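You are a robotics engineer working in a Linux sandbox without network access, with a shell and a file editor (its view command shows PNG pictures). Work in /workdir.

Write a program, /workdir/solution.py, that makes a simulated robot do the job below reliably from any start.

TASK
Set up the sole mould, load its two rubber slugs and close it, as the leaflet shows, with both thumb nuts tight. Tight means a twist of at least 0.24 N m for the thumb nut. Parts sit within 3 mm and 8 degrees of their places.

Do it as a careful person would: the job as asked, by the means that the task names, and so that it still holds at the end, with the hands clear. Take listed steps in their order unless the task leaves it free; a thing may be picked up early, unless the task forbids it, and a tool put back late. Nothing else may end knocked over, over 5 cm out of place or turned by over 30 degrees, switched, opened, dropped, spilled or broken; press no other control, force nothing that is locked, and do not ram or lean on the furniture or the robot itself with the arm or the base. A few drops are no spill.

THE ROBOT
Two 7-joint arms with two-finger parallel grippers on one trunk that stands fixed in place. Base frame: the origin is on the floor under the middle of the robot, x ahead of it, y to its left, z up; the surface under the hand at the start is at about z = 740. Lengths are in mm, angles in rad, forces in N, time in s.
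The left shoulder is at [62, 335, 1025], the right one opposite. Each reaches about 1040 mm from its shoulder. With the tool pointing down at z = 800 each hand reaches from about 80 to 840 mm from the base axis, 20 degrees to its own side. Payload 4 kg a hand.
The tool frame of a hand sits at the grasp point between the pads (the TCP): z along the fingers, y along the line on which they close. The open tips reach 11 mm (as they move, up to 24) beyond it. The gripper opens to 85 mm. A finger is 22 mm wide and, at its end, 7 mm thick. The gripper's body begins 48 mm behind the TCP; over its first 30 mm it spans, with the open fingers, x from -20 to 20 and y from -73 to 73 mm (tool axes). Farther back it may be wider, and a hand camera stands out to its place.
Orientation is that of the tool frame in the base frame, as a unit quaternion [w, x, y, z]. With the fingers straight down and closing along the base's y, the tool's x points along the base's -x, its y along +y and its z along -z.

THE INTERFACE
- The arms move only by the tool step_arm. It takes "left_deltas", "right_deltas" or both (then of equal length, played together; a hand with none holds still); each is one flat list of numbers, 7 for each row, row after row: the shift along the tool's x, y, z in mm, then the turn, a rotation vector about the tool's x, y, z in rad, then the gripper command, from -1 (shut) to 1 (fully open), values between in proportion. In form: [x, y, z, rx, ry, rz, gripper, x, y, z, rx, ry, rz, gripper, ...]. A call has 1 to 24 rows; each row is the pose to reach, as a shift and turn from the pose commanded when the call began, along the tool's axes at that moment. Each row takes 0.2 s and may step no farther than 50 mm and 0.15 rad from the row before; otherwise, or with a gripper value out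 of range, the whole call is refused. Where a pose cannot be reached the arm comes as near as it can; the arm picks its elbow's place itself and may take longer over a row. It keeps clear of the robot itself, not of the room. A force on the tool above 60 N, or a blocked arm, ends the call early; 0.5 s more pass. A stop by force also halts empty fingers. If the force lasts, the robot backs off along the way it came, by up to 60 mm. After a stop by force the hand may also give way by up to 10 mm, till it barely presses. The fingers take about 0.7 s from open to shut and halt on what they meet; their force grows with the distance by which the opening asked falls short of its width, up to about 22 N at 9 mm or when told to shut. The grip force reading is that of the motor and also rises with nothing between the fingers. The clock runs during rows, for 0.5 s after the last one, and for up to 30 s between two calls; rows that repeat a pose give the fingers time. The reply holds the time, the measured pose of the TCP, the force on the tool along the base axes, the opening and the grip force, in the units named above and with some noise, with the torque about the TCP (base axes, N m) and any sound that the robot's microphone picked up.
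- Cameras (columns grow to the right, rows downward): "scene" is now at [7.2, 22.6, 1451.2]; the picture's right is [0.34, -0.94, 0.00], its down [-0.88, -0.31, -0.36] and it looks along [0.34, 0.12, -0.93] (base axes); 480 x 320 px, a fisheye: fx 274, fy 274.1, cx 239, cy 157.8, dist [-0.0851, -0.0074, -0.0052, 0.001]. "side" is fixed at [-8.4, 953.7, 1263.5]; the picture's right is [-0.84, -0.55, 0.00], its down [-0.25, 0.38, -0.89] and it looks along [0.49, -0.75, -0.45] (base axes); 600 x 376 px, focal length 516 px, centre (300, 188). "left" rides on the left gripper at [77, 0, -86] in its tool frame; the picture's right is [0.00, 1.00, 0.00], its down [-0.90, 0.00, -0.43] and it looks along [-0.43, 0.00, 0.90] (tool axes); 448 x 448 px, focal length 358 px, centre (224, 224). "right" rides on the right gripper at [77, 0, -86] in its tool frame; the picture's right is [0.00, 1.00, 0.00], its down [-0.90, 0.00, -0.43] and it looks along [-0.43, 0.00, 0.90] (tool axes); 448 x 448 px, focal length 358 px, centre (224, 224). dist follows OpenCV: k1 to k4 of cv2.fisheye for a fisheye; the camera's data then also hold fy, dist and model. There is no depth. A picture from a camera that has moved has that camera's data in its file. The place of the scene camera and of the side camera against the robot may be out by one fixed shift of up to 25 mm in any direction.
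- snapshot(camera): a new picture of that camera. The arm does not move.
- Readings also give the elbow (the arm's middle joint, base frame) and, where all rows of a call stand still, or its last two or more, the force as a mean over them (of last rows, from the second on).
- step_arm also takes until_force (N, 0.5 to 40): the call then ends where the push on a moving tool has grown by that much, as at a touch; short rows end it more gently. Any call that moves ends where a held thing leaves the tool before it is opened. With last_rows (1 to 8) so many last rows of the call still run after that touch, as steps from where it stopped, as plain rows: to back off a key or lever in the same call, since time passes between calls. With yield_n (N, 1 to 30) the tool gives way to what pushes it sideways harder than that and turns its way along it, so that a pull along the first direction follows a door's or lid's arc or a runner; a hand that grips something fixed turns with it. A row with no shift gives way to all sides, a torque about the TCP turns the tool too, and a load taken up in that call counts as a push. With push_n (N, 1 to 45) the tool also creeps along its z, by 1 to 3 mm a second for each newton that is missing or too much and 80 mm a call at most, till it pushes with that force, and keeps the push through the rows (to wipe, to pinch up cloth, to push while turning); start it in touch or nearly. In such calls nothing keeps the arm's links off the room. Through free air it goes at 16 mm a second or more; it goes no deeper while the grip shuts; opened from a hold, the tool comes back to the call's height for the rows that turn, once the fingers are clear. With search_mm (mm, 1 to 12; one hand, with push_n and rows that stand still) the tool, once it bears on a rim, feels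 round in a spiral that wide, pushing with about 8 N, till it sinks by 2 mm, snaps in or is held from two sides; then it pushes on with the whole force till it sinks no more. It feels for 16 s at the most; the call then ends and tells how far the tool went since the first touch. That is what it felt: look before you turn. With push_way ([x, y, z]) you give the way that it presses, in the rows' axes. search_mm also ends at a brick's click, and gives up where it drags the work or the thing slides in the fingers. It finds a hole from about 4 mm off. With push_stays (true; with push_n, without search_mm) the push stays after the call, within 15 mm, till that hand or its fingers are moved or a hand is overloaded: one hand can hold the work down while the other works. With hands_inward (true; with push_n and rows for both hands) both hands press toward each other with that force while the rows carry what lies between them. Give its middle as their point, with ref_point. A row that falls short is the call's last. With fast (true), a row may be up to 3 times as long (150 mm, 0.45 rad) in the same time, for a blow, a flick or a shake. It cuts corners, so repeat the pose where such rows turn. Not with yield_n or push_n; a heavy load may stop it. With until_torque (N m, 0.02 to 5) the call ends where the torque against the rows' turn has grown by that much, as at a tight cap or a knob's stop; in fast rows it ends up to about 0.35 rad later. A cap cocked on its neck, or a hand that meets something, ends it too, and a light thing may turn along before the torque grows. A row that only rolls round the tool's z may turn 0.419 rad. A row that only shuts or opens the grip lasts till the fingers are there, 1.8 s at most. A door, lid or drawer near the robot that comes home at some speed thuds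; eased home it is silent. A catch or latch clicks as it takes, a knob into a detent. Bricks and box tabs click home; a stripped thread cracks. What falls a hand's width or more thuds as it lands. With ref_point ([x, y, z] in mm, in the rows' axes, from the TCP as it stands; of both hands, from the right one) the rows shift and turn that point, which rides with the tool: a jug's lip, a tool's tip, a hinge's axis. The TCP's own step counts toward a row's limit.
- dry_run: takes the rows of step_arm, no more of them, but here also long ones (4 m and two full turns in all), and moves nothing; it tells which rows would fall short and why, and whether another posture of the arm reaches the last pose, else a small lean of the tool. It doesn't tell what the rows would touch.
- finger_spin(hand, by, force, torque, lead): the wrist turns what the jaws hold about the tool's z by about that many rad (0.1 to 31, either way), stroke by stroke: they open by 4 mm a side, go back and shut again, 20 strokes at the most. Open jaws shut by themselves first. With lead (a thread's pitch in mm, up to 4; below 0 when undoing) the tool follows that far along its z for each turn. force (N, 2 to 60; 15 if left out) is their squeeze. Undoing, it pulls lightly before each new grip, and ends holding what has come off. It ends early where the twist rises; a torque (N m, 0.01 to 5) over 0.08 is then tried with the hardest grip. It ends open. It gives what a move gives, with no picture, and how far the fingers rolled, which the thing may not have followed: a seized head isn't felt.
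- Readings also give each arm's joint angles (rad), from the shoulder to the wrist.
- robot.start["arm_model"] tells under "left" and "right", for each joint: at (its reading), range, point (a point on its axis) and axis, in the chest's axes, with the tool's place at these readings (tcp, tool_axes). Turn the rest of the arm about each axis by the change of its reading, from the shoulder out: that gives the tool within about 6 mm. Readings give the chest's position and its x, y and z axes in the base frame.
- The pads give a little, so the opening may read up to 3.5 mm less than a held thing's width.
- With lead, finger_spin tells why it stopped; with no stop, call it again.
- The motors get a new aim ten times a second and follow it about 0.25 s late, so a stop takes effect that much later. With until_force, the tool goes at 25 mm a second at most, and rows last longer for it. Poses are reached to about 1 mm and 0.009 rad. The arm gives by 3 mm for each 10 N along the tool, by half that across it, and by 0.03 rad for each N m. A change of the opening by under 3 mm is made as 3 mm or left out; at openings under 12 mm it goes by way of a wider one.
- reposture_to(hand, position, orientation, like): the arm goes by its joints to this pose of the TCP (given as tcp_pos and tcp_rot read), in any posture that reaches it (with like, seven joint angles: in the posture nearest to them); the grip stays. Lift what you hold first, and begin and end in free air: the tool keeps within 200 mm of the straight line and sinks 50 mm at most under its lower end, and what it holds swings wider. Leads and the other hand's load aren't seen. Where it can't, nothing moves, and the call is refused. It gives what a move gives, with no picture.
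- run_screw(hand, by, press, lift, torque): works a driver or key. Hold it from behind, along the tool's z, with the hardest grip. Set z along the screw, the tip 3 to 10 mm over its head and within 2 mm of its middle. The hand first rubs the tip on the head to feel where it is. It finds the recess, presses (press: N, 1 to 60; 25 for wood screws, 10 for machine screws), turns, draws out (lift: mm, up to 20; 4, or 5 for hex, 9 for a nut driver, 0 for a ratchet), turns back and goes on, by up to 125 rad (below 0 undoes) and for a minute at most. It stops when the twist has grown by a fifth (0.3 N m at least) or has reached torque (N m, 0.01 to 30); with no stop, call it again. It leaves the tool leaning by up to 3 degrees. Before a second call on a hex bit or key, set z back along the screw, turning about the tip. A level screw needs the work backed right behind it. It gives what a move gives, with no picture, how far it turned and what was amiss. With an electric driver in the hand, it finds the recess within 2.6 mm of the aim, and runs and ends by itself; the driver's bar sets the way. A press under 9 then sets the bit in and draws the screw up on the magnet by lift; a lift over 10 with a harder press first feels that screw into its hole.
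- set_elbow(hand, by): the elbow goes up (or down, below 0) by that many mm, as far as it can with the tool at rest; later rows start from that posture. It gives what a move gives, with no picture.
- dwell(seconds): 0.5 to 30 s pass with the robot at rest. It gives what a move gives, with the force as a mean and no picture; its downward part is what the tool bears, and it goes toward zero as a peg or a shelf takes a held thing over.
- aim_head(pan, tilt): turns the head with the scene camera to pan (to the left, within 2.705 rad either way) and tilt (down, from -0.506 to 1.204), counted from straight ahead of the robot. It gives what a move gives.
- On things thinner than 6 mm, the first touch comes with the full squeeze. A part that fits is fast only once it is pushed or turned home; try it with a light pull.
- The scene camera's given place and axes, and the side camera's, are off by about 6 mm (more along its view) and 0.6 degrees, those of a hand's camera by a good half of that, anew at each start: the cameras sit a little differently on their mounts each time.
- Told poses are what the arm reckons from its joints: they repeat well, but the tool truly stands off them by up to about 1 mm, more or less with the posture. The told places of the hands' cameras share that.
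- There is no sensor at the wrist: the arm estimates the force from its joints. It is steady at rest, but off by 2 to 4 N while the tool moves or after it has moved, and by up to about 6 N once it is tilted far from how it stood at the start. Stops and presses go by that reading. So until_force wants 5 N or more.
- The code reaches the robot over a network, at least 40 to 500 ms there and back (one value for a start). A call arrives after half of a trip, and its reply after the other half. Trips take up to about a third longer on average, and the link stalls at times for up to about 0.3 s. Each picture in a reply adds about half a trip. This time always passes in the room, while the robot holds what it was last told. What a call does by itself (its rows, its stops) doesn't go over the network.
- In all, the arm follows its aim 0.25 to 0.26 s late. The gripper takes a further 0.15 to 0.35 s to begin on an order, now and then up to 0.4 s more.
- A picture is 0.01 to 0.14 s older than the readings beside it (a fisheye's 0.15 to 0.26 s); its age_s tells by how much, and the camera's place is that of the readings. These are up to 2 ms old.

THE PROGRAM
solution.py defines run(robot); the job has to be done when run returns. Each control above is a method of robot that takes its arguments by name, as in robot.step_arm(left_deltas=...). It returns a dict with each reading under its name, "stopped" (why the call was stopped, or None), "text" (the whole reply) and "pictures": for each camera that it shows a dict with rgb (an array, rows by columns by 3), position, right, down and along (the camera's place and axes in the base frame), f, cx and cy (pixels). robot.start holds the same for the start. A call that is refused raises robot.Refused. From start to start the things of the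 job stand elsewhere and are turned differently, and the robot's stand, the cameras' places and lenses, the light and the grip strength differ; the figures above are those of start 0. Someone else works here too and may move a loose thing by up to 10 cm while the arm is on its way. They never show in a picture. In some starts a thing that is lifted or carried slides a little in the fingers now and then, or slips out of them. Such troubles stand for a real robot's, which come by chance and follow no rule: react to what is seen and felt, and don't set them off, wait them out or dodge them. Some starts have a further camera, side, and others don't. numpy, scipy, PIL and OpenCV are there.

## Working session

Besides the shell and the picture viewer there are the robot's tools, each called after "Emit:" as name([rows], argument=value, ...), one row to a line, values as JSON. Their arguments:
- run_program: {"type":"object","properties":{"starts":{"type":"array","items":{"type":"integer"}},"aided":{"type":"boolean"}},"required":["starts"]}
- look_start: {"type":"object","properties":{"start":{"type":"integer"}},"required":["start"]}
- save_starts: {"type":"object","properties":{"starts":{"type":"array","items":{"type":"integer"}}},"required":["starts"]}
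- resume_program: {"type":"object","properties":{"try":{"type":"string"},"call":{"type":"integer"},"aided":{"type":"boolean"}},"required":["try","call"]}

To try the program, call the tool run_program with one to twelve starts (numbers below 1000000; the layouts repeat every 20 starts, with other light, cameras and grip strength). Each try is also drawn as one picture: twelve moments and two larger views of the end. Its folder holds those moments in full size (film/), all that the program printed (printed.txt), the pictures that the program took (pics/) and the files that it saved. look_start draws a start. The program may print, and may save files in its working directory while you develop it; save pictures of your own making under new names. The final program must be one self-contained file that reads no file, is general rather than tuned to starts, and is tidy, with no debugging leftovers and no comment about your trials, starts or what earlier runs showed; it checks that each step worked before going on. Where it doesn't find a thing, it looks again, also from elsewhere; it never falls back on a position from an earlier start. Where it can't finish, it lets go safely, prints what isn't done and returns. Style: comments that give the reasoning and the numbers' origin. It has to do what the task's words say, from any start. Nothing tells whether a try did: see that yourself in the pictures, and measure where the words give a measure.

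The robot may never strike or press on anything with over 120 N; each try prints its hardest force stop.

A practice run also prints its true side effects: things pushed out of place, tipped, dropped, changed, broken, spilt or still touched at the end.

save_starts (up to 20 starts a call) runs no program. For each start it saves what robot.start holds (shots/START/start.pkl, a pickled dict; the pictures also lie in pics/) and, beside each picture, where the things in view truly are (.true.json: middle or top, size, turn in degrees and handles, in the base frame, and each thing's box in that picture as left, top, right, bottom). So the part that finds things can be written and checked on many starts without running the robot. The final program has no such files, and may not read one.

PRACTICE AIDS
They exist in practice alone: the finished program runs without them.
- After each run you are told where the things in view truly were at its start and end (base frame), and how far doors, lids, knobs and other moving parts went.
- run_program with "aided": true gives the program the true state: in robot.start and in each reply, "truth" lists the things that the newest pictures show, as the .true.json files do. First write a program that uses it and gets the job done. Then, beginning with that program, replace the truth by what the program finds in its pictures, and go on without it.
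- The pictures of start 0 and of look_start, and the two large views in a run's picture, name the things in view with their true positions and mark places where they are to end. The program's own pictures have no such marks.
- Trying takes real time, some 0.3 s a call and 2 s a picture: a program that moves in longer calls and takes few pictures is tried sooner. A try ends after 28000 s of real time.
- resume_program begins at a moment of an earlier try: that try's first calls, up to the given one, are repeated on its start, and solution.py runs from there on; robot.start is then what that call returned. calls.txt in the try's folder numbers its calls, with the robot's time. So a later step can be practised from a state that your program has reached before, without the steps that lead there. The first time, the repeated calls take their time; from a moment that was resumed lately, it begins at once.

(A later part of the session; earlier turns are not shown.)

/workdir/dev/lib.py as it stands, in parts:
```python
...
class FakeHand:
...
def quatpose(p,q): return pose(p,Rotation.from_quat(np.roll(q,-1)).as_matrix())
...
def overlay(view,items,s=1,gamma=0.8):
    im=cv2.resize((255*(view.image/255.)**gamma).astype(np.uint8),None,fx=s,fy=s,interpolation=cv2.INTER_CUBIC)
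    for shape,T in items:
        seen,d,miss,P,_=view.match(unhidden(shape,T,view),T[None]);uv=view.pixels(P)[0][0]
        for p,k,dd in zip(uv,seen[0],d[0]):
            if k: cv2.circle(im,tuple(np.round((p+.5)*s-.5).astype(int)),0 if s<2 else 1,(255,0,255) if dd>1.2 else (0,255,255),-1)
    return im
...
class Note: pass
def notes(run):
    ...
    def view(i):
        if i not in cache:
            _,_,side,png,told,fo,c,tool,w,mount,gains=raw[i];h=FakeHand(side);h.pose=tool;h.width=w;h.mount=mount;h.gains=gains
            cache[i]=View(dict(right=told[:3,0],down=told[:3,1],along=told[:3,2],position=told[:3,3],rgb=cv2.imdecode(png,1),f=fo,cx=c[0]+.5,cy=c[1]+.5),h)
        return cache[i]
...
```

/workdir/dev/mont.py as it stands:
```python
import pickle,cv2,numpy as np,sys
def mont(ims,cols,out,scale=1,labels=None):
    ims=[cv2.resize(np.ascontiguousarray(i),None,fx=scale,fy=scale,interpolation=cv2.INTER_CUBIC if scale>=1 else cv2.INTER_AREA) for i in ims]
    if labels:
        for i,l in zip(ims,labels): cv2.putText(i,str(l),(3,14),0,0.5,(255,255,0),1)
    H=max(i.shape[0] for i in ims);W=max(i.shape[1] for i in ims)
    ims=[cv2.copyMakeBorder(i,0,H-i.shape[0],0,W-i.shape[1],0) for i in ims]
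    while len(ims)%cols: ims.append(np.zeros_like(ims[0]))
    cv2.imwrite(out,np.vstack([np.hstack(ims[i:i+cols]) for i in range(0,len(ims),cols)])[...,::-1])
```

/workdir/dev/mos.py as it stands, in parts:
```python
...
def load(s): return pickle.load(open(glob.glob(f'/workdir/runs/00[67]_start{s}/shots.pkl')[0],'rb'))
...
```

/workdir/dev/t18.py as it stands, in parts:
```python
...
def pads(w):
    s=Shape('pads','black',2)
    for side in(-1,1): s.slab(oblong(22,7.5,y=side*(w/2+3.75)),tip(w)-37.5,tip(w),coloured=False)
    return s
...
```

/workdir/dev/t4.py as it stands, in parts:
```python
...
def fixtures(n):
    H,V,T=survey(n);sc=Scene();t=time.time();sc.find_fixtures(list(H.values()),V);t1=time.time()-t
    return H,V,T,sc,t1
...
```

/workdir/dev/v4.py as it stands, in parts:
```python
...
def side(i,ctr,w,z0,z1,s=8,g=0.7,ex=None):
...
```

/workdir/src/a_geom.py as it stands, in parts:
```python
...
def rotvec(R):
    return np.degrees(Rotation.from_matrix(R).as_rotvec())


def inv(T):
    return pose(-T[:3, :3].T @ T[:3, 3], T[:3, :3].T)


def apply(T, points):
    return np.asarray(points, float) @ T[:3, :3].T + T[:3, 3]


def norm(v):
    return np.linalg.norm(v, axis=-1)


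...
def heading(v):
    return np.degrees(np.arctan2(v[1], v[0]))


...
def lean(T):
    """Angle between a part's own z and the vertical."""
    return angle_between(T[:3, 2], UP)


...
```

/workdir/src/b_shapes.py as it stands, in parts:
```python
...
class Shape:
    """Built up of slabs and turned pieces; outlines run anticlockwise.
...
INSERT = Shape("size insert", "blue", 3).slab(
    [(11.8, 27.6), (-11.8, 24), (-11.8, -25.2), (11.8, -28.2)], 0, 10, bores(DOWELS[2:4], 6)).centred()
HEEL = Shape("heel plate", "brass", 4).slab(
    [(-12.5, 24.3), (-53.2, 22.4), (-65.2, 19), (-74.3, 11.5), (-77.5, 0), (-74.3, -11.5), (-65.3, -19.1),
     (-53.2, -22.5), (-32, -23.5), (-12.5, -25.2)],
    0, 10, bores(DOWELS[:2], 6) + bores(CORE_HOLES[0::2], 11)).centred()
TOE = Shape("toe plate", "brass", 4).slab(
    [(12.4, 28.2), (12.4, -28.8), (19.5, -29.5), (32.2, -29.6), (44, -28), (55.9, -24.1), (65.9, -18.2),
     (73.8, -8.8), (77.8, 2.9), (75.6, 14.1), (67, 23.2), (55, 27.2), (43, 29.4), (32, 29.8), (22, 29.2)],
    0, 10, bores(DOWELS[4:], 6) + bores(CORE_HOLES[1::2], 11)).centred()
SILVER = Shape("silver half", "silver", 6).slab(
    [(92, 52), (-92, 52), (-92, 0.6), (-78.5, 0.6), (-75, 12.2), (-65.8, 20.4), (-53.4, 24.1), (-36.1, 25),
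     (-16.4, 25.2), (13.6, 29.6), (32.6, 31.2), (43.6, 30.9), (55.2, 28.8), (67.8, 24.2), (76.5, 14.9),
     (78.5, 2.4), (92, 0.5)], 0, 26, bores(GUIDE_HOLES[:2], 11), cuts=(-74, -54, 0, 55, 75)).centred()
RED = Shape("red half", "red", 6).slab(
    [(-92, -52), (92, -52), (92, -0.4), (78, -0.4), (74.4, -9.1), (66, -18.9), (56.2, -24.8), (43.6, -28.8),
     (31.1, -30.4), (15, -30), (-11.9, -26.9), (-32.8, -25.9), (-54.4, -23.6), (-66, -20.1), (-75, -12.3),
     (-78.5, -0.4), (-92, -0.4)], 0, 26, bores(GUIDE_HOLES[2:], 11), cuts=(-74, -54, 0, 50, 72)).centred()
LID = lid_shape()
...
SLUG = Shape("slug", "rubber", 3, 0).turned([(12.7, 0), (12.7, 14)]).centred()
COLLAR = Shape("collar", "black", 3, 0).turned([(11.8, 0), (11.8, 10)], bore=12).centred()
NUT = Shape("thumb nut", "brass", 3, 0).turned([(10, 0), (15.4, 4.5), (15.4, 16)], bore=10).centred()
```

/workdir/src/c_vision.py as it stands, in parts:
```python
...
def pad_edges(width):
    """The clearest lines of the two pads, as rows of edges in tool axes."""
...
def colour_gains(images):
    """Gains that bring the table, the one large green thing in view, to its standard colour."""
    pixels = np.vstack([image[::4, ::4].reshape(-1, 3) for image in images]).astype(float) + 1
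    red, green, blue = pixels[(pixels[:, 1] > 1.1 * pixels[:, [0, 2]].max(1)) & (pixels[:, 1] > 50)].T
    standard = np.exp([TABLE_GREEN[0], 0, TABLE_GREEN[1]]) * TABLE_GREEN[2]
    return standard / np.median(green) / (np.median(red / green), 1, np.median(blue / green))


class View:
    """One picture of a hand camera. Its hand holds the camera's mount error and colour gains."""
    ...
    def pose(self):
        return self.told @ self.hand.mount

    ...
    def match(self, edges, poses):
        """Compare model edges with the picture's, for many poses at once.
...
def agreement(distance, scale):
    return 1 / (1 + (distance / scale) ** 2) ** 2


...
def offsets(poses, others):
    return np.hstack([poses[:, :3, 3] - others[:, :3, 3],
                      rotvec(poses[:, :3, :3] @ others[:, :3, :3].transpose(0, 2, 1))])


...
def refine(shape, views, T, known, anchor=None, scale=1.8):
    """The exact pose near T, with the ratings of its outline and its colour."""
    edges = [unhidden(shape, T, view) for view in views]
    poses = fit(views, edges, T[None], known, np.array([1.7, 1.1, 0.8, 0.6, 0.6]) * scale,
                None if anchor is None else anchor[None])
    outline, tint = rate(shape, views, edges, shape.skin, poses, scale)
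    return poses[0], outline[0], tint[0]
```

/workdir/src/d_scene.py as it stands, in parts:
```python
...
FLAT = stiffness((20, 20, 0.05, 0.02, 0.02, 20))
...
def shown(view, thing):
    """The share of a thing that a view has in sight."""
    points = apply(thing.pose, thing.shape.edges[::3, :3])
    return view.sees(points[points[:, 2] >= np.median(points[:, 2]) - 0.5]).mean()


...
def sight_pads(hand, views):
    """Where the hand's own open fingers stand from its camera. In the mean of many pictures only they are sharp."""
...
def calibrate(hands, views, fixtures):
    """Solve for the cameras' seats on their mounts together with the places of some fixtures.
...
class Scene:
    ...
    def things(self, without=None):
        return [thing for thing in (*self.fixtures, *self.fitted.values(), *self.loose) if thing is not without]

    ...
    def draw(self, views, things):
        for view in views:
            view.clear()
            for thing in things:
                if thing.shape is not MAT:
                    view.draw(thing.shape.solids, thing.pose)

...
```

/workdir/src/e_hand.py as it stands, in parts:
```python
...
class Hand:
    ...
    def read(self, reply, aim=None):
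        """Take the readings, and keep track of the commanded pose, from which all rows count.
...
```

```bash
cd /workdir; cat dev/lib.py dev/lg.sh dev/show.py dev/t20.py dev/t21.py dev/t22.py dev/par.sh
```

```text
import glob,pickle,time,sys
sys.path.insert(0,'/workdir/dev')
for f in sorted(glob.glob('/workdir/src/*.py')): exec(compile(open(f).read(),f,'exec'))
from mont import mont
def note(*a,**k): pass
np.set_printoptions(suppress=True,linewidth=200,precision=2)
class FakeHand:
    def __init__(s,side): s.side=side;s.mount=np.eye(4);s.gains=np.ones(3,np.float32);s.width=85
def quatpose(p,q): return pose(p,Rotation.from_quat(np.roll(q,-1)).as_matrix())
def survey(n):
    S=pickle.load(open(glob.glob(f'/workdir/runs/00[67]_start{n}/shots.pkl')[0],'rb'))
    H={k:FakeHand(k) for k in('left','right')};V=[];T={}
    for k in H: H[k].gains=colour_gains([x[1]['rgb'] for x in S if x[0]==k])
    for x in S:
        H[x[0]].pose=quatpose(x[2],x[3]);V.append(View(x[1],H[x[0]]))
        for t in x[5] or []: T[(t['name'],tuple(t['centre']))]=t
    return H,V,list(T.values())
def overlay(view,items,s=1,gamma=0.8):
    im=cv2.resize((255*(view.image/255.)**gamma).astype(np.uint8),None,fx=s,fy=s,interpolation=cv2.INTER_CUBIC)
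    for shape,T in items:
        seen,d,miss,P,_=view.match(unhidden(shape,T,view),T[None]);uv=view.pixels(P)[0][0]
        for p,k,dd in zip(uv,seen[0],d[0]):
            if k: cv2.circle(im,tuple(np.round((p+.5)*s-.5).astype(int)),0 if s<2 else 1,(255,0,255) if dd>1.2 else (0,255,255),-1)
    return im
def crop(view,items,centre,r,out=300,gamma=0.8):
    c=apply(inv(view.pose),centre);uv=view.pixels(c[None])[0][0];rp=r*view.f/c[2];s=out/(2*rp)
    A=np.array([[s,0,out/2-s*uv[0]],[0,s,out/2-s*uv[1]]]);im=cv2.warpAffine((255*(view.image/255.)**gamma).astype(np.uint8),A,(out,out),flags=cv2.INTER_CUBIC)
    for shape,T in items:
        seen,d,miss,P,_=view.match(unhidden(shape,T,view),T[None]);q=view.pixels(P)[0][0]*s+A[:,2]
        for p,k,dd in zip(q,seen[0],d[0]):
            if k: cv2.circle(im,tuple(np.round(p).astype(int)),1,(255,0,255) if dd>1.2 else (0,255,255),-1)
    return im
def survey2(n,run='01[01]'):
    S=pickle.load(open(glob.glob(f'/workdir/runs/{run}_start{n}/shots.pkl')[0],'rb'))
    H={k:FakeHand(k) for k in('left','right')};V=[];T={}
    for k in H: H[k].gains=colour_gains([x[2]['rgb'] for x in S if x[1]==k and x[0]=='survey'])
    for x in S:
        H[x[1]].pose=x[3];H[x[1]].width=x[4];V.append(View(x[2],H[x[1]]));V[-1].tag=x[0]
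        for t in x[5] or []: T[(t['name'],tuple(t['centre']))]=t
    return H,V,list(T.values())
NM={'core pin':CORE_PIN,'guide pin':GUIDE_PIN,'heel tread plate':HEEL,'toe tread plate':TOE,'size insert':INSERT,'rubber slug':SLUG,'red cavity half':RED,'silver cavity half':SILVER,'mould lid':LID,'clamp collar':COLLAR,'thumb nut':NUT}
BYNAME={s.name:s for s in (*PARTS,BASE,MAT,LEAFLET,CORE_RACK,GUIDE_RACK,LID_REST)}
STARTS=[20,21,22,23,25,26,27,28,29,31,32,35,36,38]
def cal(n,fresh=False):
    import os
    H,V,T=survey2(n);sc=Scene();f=f'/workdir/dev/cal{n}.pkl'
    if os.path.exists(f) and not fresh:
        F,M,sc.rim=pickle.load(open(f,'rb'));sc.fixtures=[Thing(BYNAME[a],b,c) for a,b,c in F]
        for k in H: H[k].mount=M[k]
    else:
        for h in H.values(): sight_pads(h,[v for v in V if v.tag=='survey' and v.hand is h])
        sc.find_fixtures(list(H.values()),[v for v in V if v.tag=='survey']);sc.first=[h.mount for h in H.values()]
        W=[v for v in V if v.tag in('survey','calib')];sc.draw(W,[sc.fixtures[-1]]);sc.sight=calibrate(list(H.values()),W,sc.fixtures[:3])
        for t in sc.fixtures[3:]:
            if t.shape is not LID_REST: t.pose,*r=refine(t.shape,best_views(W,t,8),t.pose,FLAT,scale=2.5);t.score=score(*r)
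        pickle.dump(([(t.shape.name,t.pose,t.score) for t in sc.fixtures],{k:h.mount for k,h in H.items()},sc.rim),open(f,'wb'))
    for v in V: v.clear()
    return H,V,T,sc
def scene(n):
    sc=Scene();F,M,sc.rim=pickle.load(open(f'/workdir/dev/cal{n}.pkl','rb'));sc.fixtures=[Thing(BYNAME[a],b,c) for a,b,c in F]
    sc.loose=[Thing(BYNAME[a],b,c) for a,b,c in pickle.load(open(f'/workdir/dev/loose{n}.pkl','rb'))];return sc
class FR:
    def __init__(s,n=0): s.start={'chest position':[0,0,1025]};[s.start.update({f'{k}_tcp_pos':p,f'{k}_tcp_rot':[0,0,1,0],f'{k}_gripper_width':85,f'{k}_contact_force':[0,0,0],f'{k}_elbow':[0,0,0]}) for k,p in(('left',[400,400,1000]),('right',[400,-200,1000]))]
def desc(p):
    pit=angle_between(-p.grip.tool[:3,2],UP)
    return f"{p.hand.side[0]}{'' if p.seat else '*'}{p.cost:.0f}"+(f"p{pit:.0f}" if pit>1 else '')+(f"o{p.opening-p.grip.width:.0f}" if p.opening-p.grip.width<15 else '')
class Note: pass
def notes(run):
    f=open(glob.glob(f'/workdir/runs/{run}/notes.pkl')[0],'rb');raw={};N=[];cache={}
    def view(i):
        if i not in cache:
            _,_,side,png,told,fo,c,tool,w,mount,gains=raw[i];h=FakeHand(side);h.pose=tool;h.width=w;h.mount=mount;h.gains=gains
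            cache[i]=View(dict(right=told[:3,0],down=told[:3,1],along=told[:3,2],position=told[:3,3],rgb=cv2.imdecode(png,1),f=fo,cx=c[0]+.5,cy=c[1]+.5),h)
        return cache[i]
    un=lambda t:Thing(BYNAME[t[0]],t[1],t[2])
    while True:
        try: r=pickle.load(f)
        except Exception: break
        if r[0]=='view': raw[r[1]]=r;continue
        n=Note();n.text=r[1];n.call=int(r[1].split()[0]);n.tag=r[1].split()[2];n.thing=r[2] and un(r[2]);n.ids=r[3];n.views=lambda ids=r[3]:[view(i) for i in ids]
        n.scene=Scene();n.scene.fixtures,n.scene.fitted,n.scene.loose=[[un(t) for t in l] for l in r[4]];n.scene.fitted=dict(enumerate(n.scene.fitted));n.scene.rim=r[5];n.cal=r[6];n.truth=r[7];N.append(n)
    return N
# lg.sh run from to [pattern]
grep -v " cand " /workdir/runs/$1/log.txt | awk -v a=$2 -v b=$3 '$1>=a && $1<=b' | grep -E "${4:-.}" | sed 's/ ratings=.*//; s/ last=.*//; s/ want=[^ ]*//; s/ force=\[[^]]*\]//' | cut -d' ' -f1,3- | cut -c1-140
exec(open('/workdir/dev/lib.py').read())
# show.py run call[:tag] ... [-r radius] : pictures of notes with the fitted thing drawn in
a=sys.argv[1:];R=0;S=448;C=4
for k in('-r','-s','-c'):
    if k in a: i=a.index(k);v=float(a[i+1]);del a[i:i+2];R,S,C={'-r':(v,S,C),'-s':(R,int(v),C),'-c':(R,S,int(v))}[k]
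ims=[];lab=[]
for x in a:
    if '_' in x: N=notes(x);continue
    c,_,tag=x.partition(':')
    for n in N:
        if n.call==int(c) and n.ids and (n.tag==tag or not tag and n.tag!='mould'):
            for v in n.views():
                v.clear();it=[(n.thing.shape,n.thing.pose)]
                ims.append(crop(v,it,n.thing.place,R,S) if R else cv2.resize(overlay(v,it),(S,S)));lab.append(f'{n.call} {n.tag}')
mont(ims,min(C,len(ims)),'/workdir/dev/o.png',labels=lab)
exec(open('lib.py').read())
import os
if not os.path.exists('means.pkl'):
    o=[]
    for n in STARTS:
        H,V,T,sc=cal(n)
        for k in H:
            vs=[v for v in V if v.hand is H[k] and v.tag in('survey','calib')];v=vs[3]
            o.append((n,k,np.mean([v.image for v in vs],0),v.told,v.f,v.centre,v.tool,np.mean([v.width for v in vs]),H[k].mount))
    pickle.dump(o,open('means.pkl','wb'))
W=[]
for n,k,im,told,f,c,tool,w,m in pickle.load(open('means.pkl','rb')):
    h=FakeHand(k);h.pose=tool;h.width=w;h.mount=m
    v=View(dict(right=told[:3,0],down=told[:3,1],along=told[:3,2],position=told[:3,3],rgb=im,f=f,cx=c[0]+.5,cy=c[1]+.5),h);v.depth[:]=5000;W.append(v)
def lines(w,a=1.3,b=6.6,z1=11.1,z0=-26.4,c=0):
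    return dict(A=((11,a,z0+3),(11,a,z1-2)),B=((11,b,z0+3),(11,b,z1-2)),C=((11,a+1,z0),(11,b-1,z0)),D=((11,a+1,z1),(11,b-1,z1)),E=((-6,c,z1),(6,c,z1)),F=((-11,c,z0+3),(-11,c,z1-5)),G=((-8,c,z0),(8,c,z0)))
def edges(w,L):
    R=[];tag=[]
    for k,(p,q) in L.items():
        for s in(-1,1):
            P=(np.linspace(p,q,8)+(0,w/2,0))*(1,s,1);d=unit(P[-1]-P[0]);R.append(np.c_[P,np.tile(np.r_[d,0,0,1,0,0,-1,0],(8,1))]);tag+=[(k,s)]*8
    R=np.vstack(R);R[:,6:9]=(0,0,-1);R[:,9:12]=(0,0,-1);return R,tag
def go(**kw):
  offs=[];res={};rat=[]
  for v in W:
    E,tag=edges(v.width,lines(v.width,**kw));K=stiffness((3,3,3,.3,.3,.3));seeds=scatter(v.tool,40,(1.5,1.5,1.5,0,0,0))
    P=fit([v],[E],seeds,K,(6,4,3,2,1.5,1,1));seen,d,miss,_,_=v.match(E,P);r=(agreement(d,1.5)*seen).sum(1)/seen.sum(1);i=r.argmax();rat.append(r[i])
    o=inv(v.tool)@P[i];offs.append(np.r_[o[:3,3],rotvec(o[:3,:3])])
    sl=v.match(E,P[i:i+1])[4][0]
    for t,m,dd,e,s in zip(tag,miss[i],d[i],E,sl):
        ax={'A':1,'B':1,'C':2,'D':2,'E':2,'F':0,'G':2}[t[0]];g=s@(inv(v.pose)@v.tool)[:3,ax]*(t[1] if ax==1 else 1)
        res.setdefault(t[0],[]).append(m/g if dd<2.5 else np.nan)
  offs=np.array(offs);print(kw,'rate',np.mean(rat).round(2),np.min(rat).round(2),'mean',offs.mean(0),'sd',offs.std(0))
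  print({k:(round(np.nanmedian(x),2).item(),round(np.nanstd(x),2).item(),round(np.isfinite(x).mean(),1).item()) for k,x in res.items()})
if __name__=='__main__':
  go();go(z1=9.5,z0=-26);go(z1=9.5,z0=-26,c=0.3)
exec(open('lib.py').read())
for n in map(int,sys.argv[1:]):
    H,V,T,sc=cal(n,True);o=f'{n} base{sc.mould()[:2,3].round(1)} fx{min(t.score for t in sc.fixtures):.2f}'
    for h,m in zip(H.values(),sc.first):
        d=np.array([offsets((v.pose@s)[None],sc.fixtures[i].pose[None])[0] for i,v,s,r in sc.sight if v.hand is h and i==0] or [np.zeros(6)]*1)
        e=inv(m)@h.mount
        o+=f" | {h.side[0]} n{len(d)} mean{d.mean(0)[:3].round(1)} sd{d.std(0)[:3].round(1)} tilt{abs(d[:,3:5]).mean():.2f} 1st{norm(rotvec(e[:3,:3])):.2f}"
    print(o,flush=True)
exec(open('lib.py').read())
ims=[]
for run,calls in(('013_start40',(63,69)),('013_start46',(74,83))):
    N=notes(run)
    for n in N:
        if n.call in calls and n.tag in('measure','load'):
            for v in n.views():
                v.depth[:]=5000;S=Shape('p','black',2);S.edges=pad_edges(v.width);print(run,v.hand.side,v.width,v.hand.mount[:3,3],rotvec(v.hand.mount[:3,:3]))
                ims.append(overlay(v,[(S,v.tool),(n.thing.shape,n.thing.pose)],2,0.6)[300:,100:800])
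mont(ims,3,'o.png')
export OMP_NUM_THREADS=1 OPENBLAS_NUM_THREADS=1
(python3 $1 20 21 22 23 25 26 27 > o1.txt 2>&1 & python3 $1 28 29 31 32 35 36 38 > o2.txt 2>&1; wait); cat o1.txt o2.txt
```

```bash
cd /workdir/dev; cat >> lib.py <<'EOF'
def replies(run):
    f=open(glob.glob(f'/workdir/runs/{run}/replies.pkl')[0],'rb');R=[]
    while True:
        try: R.append(pickle.load(f))
        except Exception: return R
def rviews(run,upto=10**9,frm=0):
    """all snapshots of a run: (hands, views); view.call is the call's number"""
    H={k:FakeHand(k) for k in('left','right')};V=[]
    for i,(name,kw,o) in enumerate(replies(run)):
        if i>upto: break
        for k,h in H.items():
            if f'{k}_tcp_pos' in o: h.pose=quatpose(o[f'{k}_tcp_pos'],o[f'{k}_tcp_rot']);h.width=float(o[f'{k}_gripper_width'])
        if name=='snapshot' and i>=frm:
            k=kw['camera'];p=dict(o['pictures'][k]);p['rgb']=cv2.imdecode(p['rgb'],1);v=View(p,H[k]);v.call=i;v.truth=o.get('truth');V.append(v)
    return H,V
EOF
cat > t23.py <<'EOF'
exec(open('lib.py').read())
ims=[]
for run in ('013_start40','013_start46'):
    H,V=rviews(run,62)
    print(run,[(v.call,v.hand.side[0],round(v.width,1)) for v in V])
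    for k,n in(('left',9),('right',6)):
        own=[v for v in V if v.hand is H[k]][:n];sight_pads(H[k],own);h=H[k];print(k,h.mount[:3,3],rotvec(h.mount[:3,:3]))
        v=h.pads[0];S=Shape('p','black',2);S.edges=pad_edges(v.width);v.image=v.image.astype(np.uint8)
        print(agreement(v.match(S.edges,v.tool[None])[1],1.5).mean(), (inv(v.tool)@v.told)[:3,3],v.f,v.centre)
        ims.append(overlay(v,[(S,v.tool)],2,0.6)[400:,:])
mont(ims,2,'o.png')
EOF
python3 t23.py
```

```text
013_start40 [(5, 'l', 85.2), (7, 'l', 85.2), (9, 'l', 85.2), (11, 'l', 85.2), (14, 'l', 85.2), (16, 'l', 85.2), (19, 'l', 85.2), (21, 'l', 85.2), (23, 'l', 85.2), (27, 'r', 85.2), (29, 'r', 85.2), (31, 'r', 85.2), (33, 'r', 85.2), (35, 'r', 85.2), (37, 'r', 85.2), (39, 'r', 85.2), (41, 'r', 85.2), (44, 'r', 85.2), (47, 'r', 85.2), (51, 'l', 85.2), (53, 'l', 85.2), (56, 'l', 85.2), (59, 'l', 85.2), (61, 'l', 85.2)]
left [3.48 4.16 2.08] [-0.03 -0.11 -0.13]
0.13444126937700437 [ 76.4    1.41 -85.56] 357.5 [223.5 223.5]
right [-1.06  2.09  8.51] [-0.03  0.12  0.31]
0.7875624439327824 [ 76.64   0.39 -85.98] 357.5 [223.5 223.5]
013_start46 [(7, 'l', 85.1), (10, 'l', 85.1), (13, 'l', 85.1), (15, 'l', 85.1), (17, 'l', 85.1), (19, 'l', 85.1), (22, 'l', 85.1), (24, 'l', 85.1), (26, 'l', 85.1), (30, 'r', 85.1), (33, 'r', 85.1), (35, 'r', 85.1), (39, 'r', 85.1), (41, 'r', 85.1), (43, 'r', 85.1), (46, 'r', 85.1), (48, 'r', 85.1), (52, 'r', 85.1), (55, 'r', 85.1), (61, 'l', 85.1)]
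left [ 0.25  3.43 -3.5 ] [-0.01 -0.   -0.08]
0.922057204273691 [ 77.88   1.45 -86.11] 357.5 [223.5 223.5]
right [ 0.88  0.24 -2.94] [-0.03  0.02  0.18]
0.9095851892934418 [ 76.98  -0.   -86.14] 357.5 [223.5 223.5]
```

View /workdir/dev/o.png

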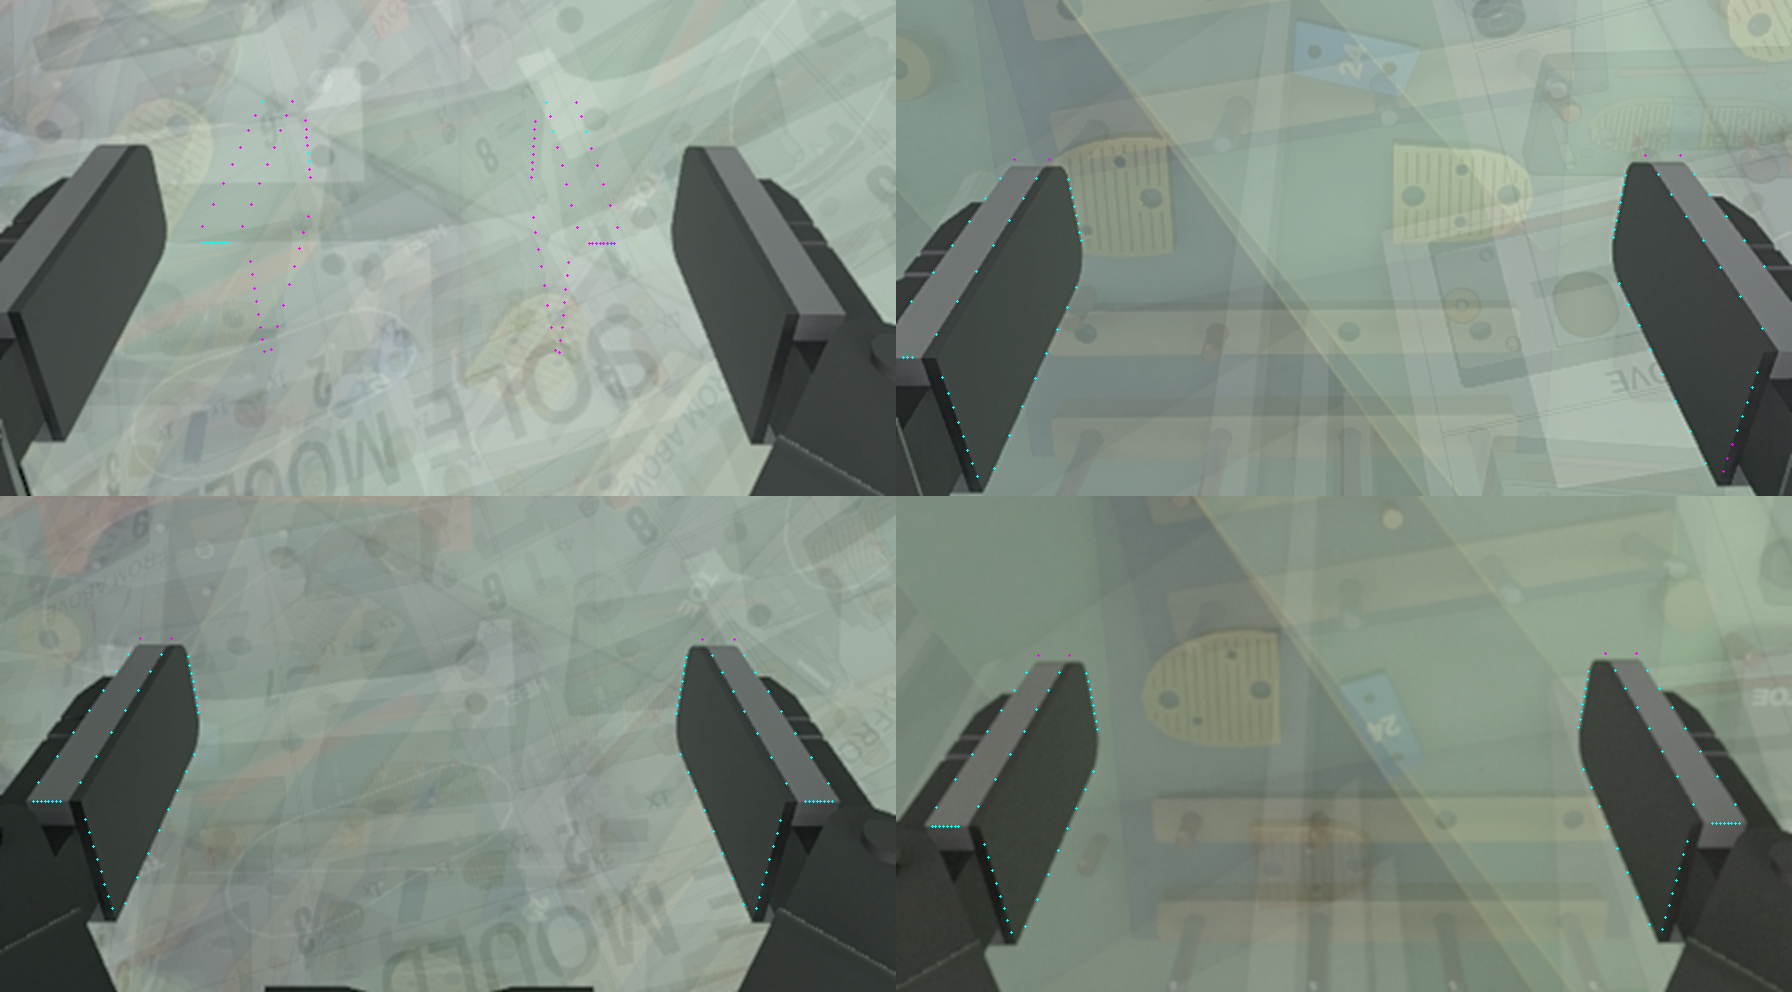

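```bash
cd /workdir/dev; cat > t24.py <<'EOF'
exec(open('lib.py').read())
R=replies('013_start40')
print([k for k in R[5][2]]); print(R[5][2]['text'][:600]); print({k:v for k,v in R[5][2]['pictures']['left'].items() if k!='rgb'})
for k in('left','right'):
    o=R[0][2];T=quatpose(o[k+'_tcp_pos'],o[k+'_tcp_rot']);print(k,apply(inv(T),o['pictures'][k]['position']))
H,V=rviews('013_start40',130)
for v in V[:34]:
    M=inv(v.tool)@v.told;print(v.call,v.hand.side[0],M[:3,3],rotvec(M[:3,:3]),R[v.call-1][0],R[v.call][2].get('time_s',0)-R[v.call-1][2].get('time_s',0))
EOF
python3 t24.py
```

```text
['stopped', 'text', 'taken', 'truth', 'pictures']
taken
{'position': array([ 300.5,  201.1, 1069.6]), 'right': array([0.89, 0.45, 0.  ]), 'down': array([ 0.44, -0.87,  0.23]), 'along': array([ 0.11, -0.2 , -0.97]), 'f': 357.5, 'cx': 224.0, 'cy': 224.0, 'age_s': 0.091}
left [ 75.73   1.3  -85.65]
right [ 76.6   0.2 -86. ]
5 l [ 77.61   1.76 -85.56] [-20.   -19.94  88.42] step_arm -11.4
7 l [ 77.27   1.36 -85.41] [-20.05 -19.96  88.41] step_arm -14.4
9 l [ 77.1    1.33 -85.77] [-19.96 -20.01  88.41] step_arm -17.4
11 l [ 76.52   1.37 -86.11] [-19.95 -19.85  88.39] step_arm -20.6
14 l [ 76.67   1.53 -86.01] [-20.08 -19.97  88.33] set_elbow -24.7
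16 l [ 76.42   1.62 -85.89] [-19.96 -19.98  88.41] step_arm -27.6
19 l [ 75.48   1.05 -86.23] [-19.96 -19.99  88.44] set_elbow -31.9
21 l [ 76.31   1.14 -86.07] [-19.99 -19.96  88.36] step_arm -34.9
23 l [ 76.4    1.41 -85.56] [-20.02 -19.91  88.34] step_arm -37.9
27 r [ 76.56   0.01 -86.12] [-20.09 -19.94  88.39] step_arm -48.1
29 r [ 76.53   0.29 -86.17] [-19.97 -19.92  88.34] step_arm -51.1
31 r [ 76.7    0.35 -86.1 ] [-19.99 -19.9   88.31] step_arm -54.0
33 r [ 77.06   0.29 -85.77] [-20.02 -20.03  88.3 ] step_arm -57.6
35 r [ 76.61   0.36 -86.09] [-20.   -19.86  88.44] step_arm -60.5
37 r [ 76.64   0.39 -85.98] [-20.02 -20.    88.39] step_arm -63.5
39 r [ 76.64   0.02 -86.19] [-19.96 -19.87  88.37] step_arm -72.4
41 r [ 77.11  -0.03 -85.86] [-19.93 -20.06  88.37] step_arm -76.4
44 r [ 76.9   -0.1  -85.93] [-19.95 -20.11  88.43] step_arm -81.7
47 r [ 76.58   0.1  -86.11] [-20.05 -20.09  88.39] set_elbow -87.5
51 l [ 77.89   1.13 -85.7 ] [-19.93 -19.93  88.4 ] step_arm -99.0
53 l [ 78.31  -0.12 -85.8 ] [-19.95 -19.98  88.4 ] step_arm -102.9
56 l [ 76.45  -1.71 -85.71] [-19.96 -20.07  88.35] set_elbow -108.7
59 l [ 75.02   0.07 -85.44] [-19.99 -19.96  88.41] set_elbow -114.3
61 l [ 77.5   -1.48 -85.88] [-19.97 -20.09  88.34] step_arm -142.1
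63 l [ 75.36  -0.93 -85.72] [-20.02 -19.9   88.42] step_arm -147.1
69 l [ 77.86  -1.34 -85.51] [-20.02 -19.98  88.33] step_arm -160.1
73 l [ 78.09  -1.26 -85.75] [-19.89 -19.99  88.28] step_arm -164.7
77 l [ 77.99  -1.31 -85.64] [-19.93 -20.01  88.29] step_arm -168.9
81 l [ 77.75  -1.33 -86.06] [-19.93 -19.96  88.34] step_arm -173.1
85 l [ 77.94  -1.07 -85.65] [-20.01 -20.03  88.36] step_arm -177.3
87 l [ 78.03  -1.32 -85.44] [-20.05 -19.98  88.34] step_arm -180.8
95 l [ 78.07  -1.04 -85.65] [-19.97 -20.04  88.38] step_arm -192.9
97 l [ 75.31  -0.9  -85.42] [-20.02 -19.93  88.34] step_arm -197.7
99 l [ 76.21  -1.28 -85.8 ] [-20.01 -19.97  88.39] step_arm -200.9
```

```bash
cd /workdir/dev; cat > t24.py <<'EOF'
exec(open('lib.py').read())
for run in('013_start40','013_start46','013_start41','013_start43','013_start49','013_start55'):
    R=replies(run);P={};O={'left':[],'right':[]}
    for name,kw,o in R:
        for k in O:
            if k+'_tcp_pos' in o: P[k]=quatpose(o[k+'_tcp_pos'],o[k+'_tcp_rot'])
        if name=='snapshot':
            k=kw['camera'];p=o['pictures'][k];O[k].append(np.r_[P[k][:3,3],heading(P[k][:3,0]),p['position']-apply(P[k],(77,0,-86))])
    for k in O:
        a=np.array(O[k]);print(run,k,len(a),a[:,4:].mean(0),a[:,4:].std(0))
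    if run=='013_start40': print(np.array(O['left'])[:24].round(1))
EOF
python3 t24.py
```

```text
013_start40 left 57 [ 1.05  1.17 -0.21] [0.17 0.2  0.19]
013_start40 right 10 [0.27 0.15 0.  ] [0.24 0.15 0.13]
[[ 325.2  148.8  969.6  116.9    1.3    1.4   -0.3]
 [ 513.4  152.7  969.5  124.4    0.9    1.1   -0.5]
 [ 655.4  128.1 1018.5  127.6    1.     0.9   -0.2]
 [ 676.3  360.1 1018.8  146.9    1.1    0.9    0.2]
 [ 528.7  379.6  969.8  148.5    1.1    1.1   -0.1]
 [ 351.2  383.8  969.2  153.3    1.2    1.2   -0.2]
 [ 357.4  619.8  969.7 -179.8    1.5    1.1   -0.1]
 [ 536.5  609.7  969.6  170.1    0.9    1.    -0.1]
 [ 648.3  598.7 1018.7  166.3    1.     1.2   -0.3]
 [ 479.2  261.5  928.6  104.8    0.9    1.2   -0.3]
 [ 526.6  242.5  927.8   30.1    1.1    0.8   -0.2]
 [ 511.2  184.2  927.8  -59.9    1.2    1.3   -0.3]
 [ 459.9  190.9  928.  -134.8    1.3    1.5   -0.6]
 [ 390.4  -39.4  848.5  -30.     1.2    1.    -0.1]
 [ 382.7  -35.4  814.9 -103.4    1.3    1.4   -0.3]
 [ 491.1  221.7  809.5    0.     0.9    1.3   -0.5]
 [ 487.2  222.   797.2    0.5    1.1    1.3   -0.2]
 [ 487.   222.2  797.4    0.5    1.     1.3   -0.3]
 [ 487.5  222.2  797.1    0.     0.7    1.3    0.1]
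 [ 487.7  222.6  797.4   -0.     1.     1.1   -0.3]
 [ 333.7   45.2  787.7   -0.     1.     1.3   -0.5]
 [ 541.9  221.3  963.    -0.2    1.1    1.    -0.4]
 [ 477.8  171.2  963.  -105.     1.3    1.4   -0.6]
 [ 338.3   37.   849.1  -75.     1.     1.1   -0.2]]
013_start46 left 50 [-0.51  1.56 -0.16] [0.24 0.21 0.15]
013_start46 right 10 [-0.1   0.23  0.13] [0.2  0.23 0.14]
013_start41 left 189 [-1.02 -1.17 -0.4 ] [0.24 0.28 0.19]
013_start41 right 19 [-0.09 -0.35  0.04] [0.19 0.21 0.24]
013_start43 left 34 [-1.11  1.09 -0.19] [0.24 0.21 0.15]
013_start43 right 129 [-0.34  0.09  0.05] [0.19 0.21 0.18]
013_start49 left 95 [ 0.5  -1.14 -0.34] [0.27 0.24 0.18]
013_start49 right 29 [ 0.18 -0.27  0.09] [0.26 0.21 0.17]
013_start55 left 79 [ 1.41 -0.28 -0.15] [0.21 0.22 0.14]
013_start55 right 92 [ 0.24 -0.09  0.04] [0.21 0.22 0.19]
```

```bash
cd /workdir/dev
cat > t25.py <<'EOF'
exec(open('lib.py').read())
for run in sys.argv[1:]:
    N=[n for n in notes(run) if n.tag=='survey'][0]
    H,V=rviews(run,N.call);T={}
    for v in V:
        for t in v.truth or []: T[(t['name'],tuple(t['centre']))]=t
    for k,n in(('left',9),('right',6)):
        h=H[k];own=[v for v in V if v.hand is h];h.width=85.1;h.gains=colour_gains([v.image for v in own[:n]])
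        h.bias=np.mean([v.told[:3,3]-apply(v.tool,(77,0,-86)) for v in own],0)
        for v in own: v.tool=pose(h.bias)@v.tool
        sight_pads(h,own[:n])
    sc=N.scene;sc.draw(V,[sc.fixtures[-1]]);S=calibrate(list(H.values()),V,sc.fixtures[:3])
    for k,h in H.items():
        own=[v for v in V if v.hand is h];E=[]
        for t in sc.loose:
            if t.shape in(TOE,HEEL,INSERT,SILVER,RED,LID,SLUG,NUT,COLLAR) and lean(t.pose)<1:
                tr=[x for x in T.values() if norm(t.place-x['centre'])<8]
                sc.draw(own,sc.things(t));vs=[v for v in own if shown(v,t)>.9]
                if tr and vs:
                    P,o,_=refine(t.shape,vs,refine(t.shape,vs,t.pose,FLAT,scale=3)[0],FLAT);E.append(P[:2,3]-tr[0]['centre'][:2])
        d=np.array([offsets((v.pose@s)[None],sc.fixtures[i].pose[None])[0] for i,v,s,r in S if v.hand is h])
        e=offsets((h.pads[0].pose@h.pads[1])[None],h.pads[0].tool[None])[0]
        print(run,k,'bias',h.bias,'err',np.median(E,0),np.std(E,0),len(E),'res',d.mean(0)[:3],d.std(0)[:3],'pad',e,flush=True)
EOF
export OMP_NUM_THREADS=1; (python3 t25.py 013_start40 013_start41 013_start43 > o1.txt 2>&1 & python3 t25.py 013_start46 013_start49 013_start55 > o2.txt 2>&1; wait); cat o1.txt o2.txt
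```

```text
013_start40 left bias [ 1.11  1.12 -0.23] err [0.69 1.54] [0.37 0.38] 5 res [ 0.11  0.2  -0.28] [0.44 0.45 0.61] pad [-0.09  0.02  0.05  0.05  0.11 -0.11]
013_start40 right bias [0.27 0.15 0.  ] err [-0.03  0.49] [0.3 0.1] 4 res [-0.18 -0.06  0.81] [0.3  0.14 0.24] pad [ 0.01  0.01 -0.2   0.11  0.01 -0.08]
013_start41 left bias [-1.21 -0.99 -0.41] err [-1.21  0.18] [0.48 0.44] 7 res [-0.11  0.06 -0.72] [0.46 0.28 0.57] pad [ 0.   -0.    0.12 -0.01 -0.27 -0.09]
013_start41 right bias [-0.06 -0.39 -0.02] err [ 0.15 -0.06] [0.22 0.28] 6 res [-0.01 -0.09  0.64] [0.21 0.08 0.25] pad [-0.07  0.04 -0.14  0.4   0.23  0.24]
013_start43 left bias [-1.    1.07 -0.14] err [-2.58  1.32] [0.38 0.28] 4 res [-0.17  0.09 -0.55] [0.46 0.36 0.42] pad [-0.1   0.02  0.03 -0.05  0.1  -0.05]
013_start43 right bias [-0.22  0.17 -0.01] err [-1.06  0.34] [0.29 0.23] 5 res [ 0.08 -0.06  0.84] [0.46 0.21 0.49] pad [ 0.03 -0.02 -0.17 -0.02  0.01  0.07]
013_start46 left bias [-0.29  1.46 -0.21] err [0.02 2.23] [0.58 0.38] 3 res [ 0.08  0.23 -0.8 ] [0.52 0.59 0.89] pad [-0.1   0.02  0.12  0.05 -0.07 -0.01]
013_start46 right bias [-0.1   0.23  0.13] err [-0.61  0.99] [0.43 0.13] 4 res [-0.15 -0.12  0.51] [0.36 0.09 0.31] pad [ 0.02 -0.02 -0.09  0.01  0.04 -0.04]
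013_start49 left bias [ 0.29 -1.01 -0.33] err [ 0.38 -0.78] [0.7  0.49] 6 res [-0.08 -0.3  -1.01] [0.34 0.51 0.55] pad [-0.1   0.02  0.08 -0.06  0.05  0.02]
013_start49 right bias [ 0.34 -0.26  0.14] err [ 0.55 -0.14] [0.5  0.28] 6 res [-0.05  0.12  0.55] [0.31 0.14 0.27] pad [-0.03 -0.02 -0.7   0.07  0.25 -0.  ]
013_start55 left bias [ 1.51 -0.44 -0.19] err [ 0.1  -0.83] [0.47 0.81] 5 res [-0.3  -0.02 -0.46] [0.73 0.43 0.82] pad [-0.14  0.03  0.03  0.08  0.21  0.1 ]
013_start55 right bias [ 0.47 -0.07  0.02] err [1.07 0.32] [0.45 0.33] 6 res [-0.06  0.06  0.56] [0.55 0.18 0.29] pad [-0.04  0.01 -1.81  0.2   0.34 -0.02]
```

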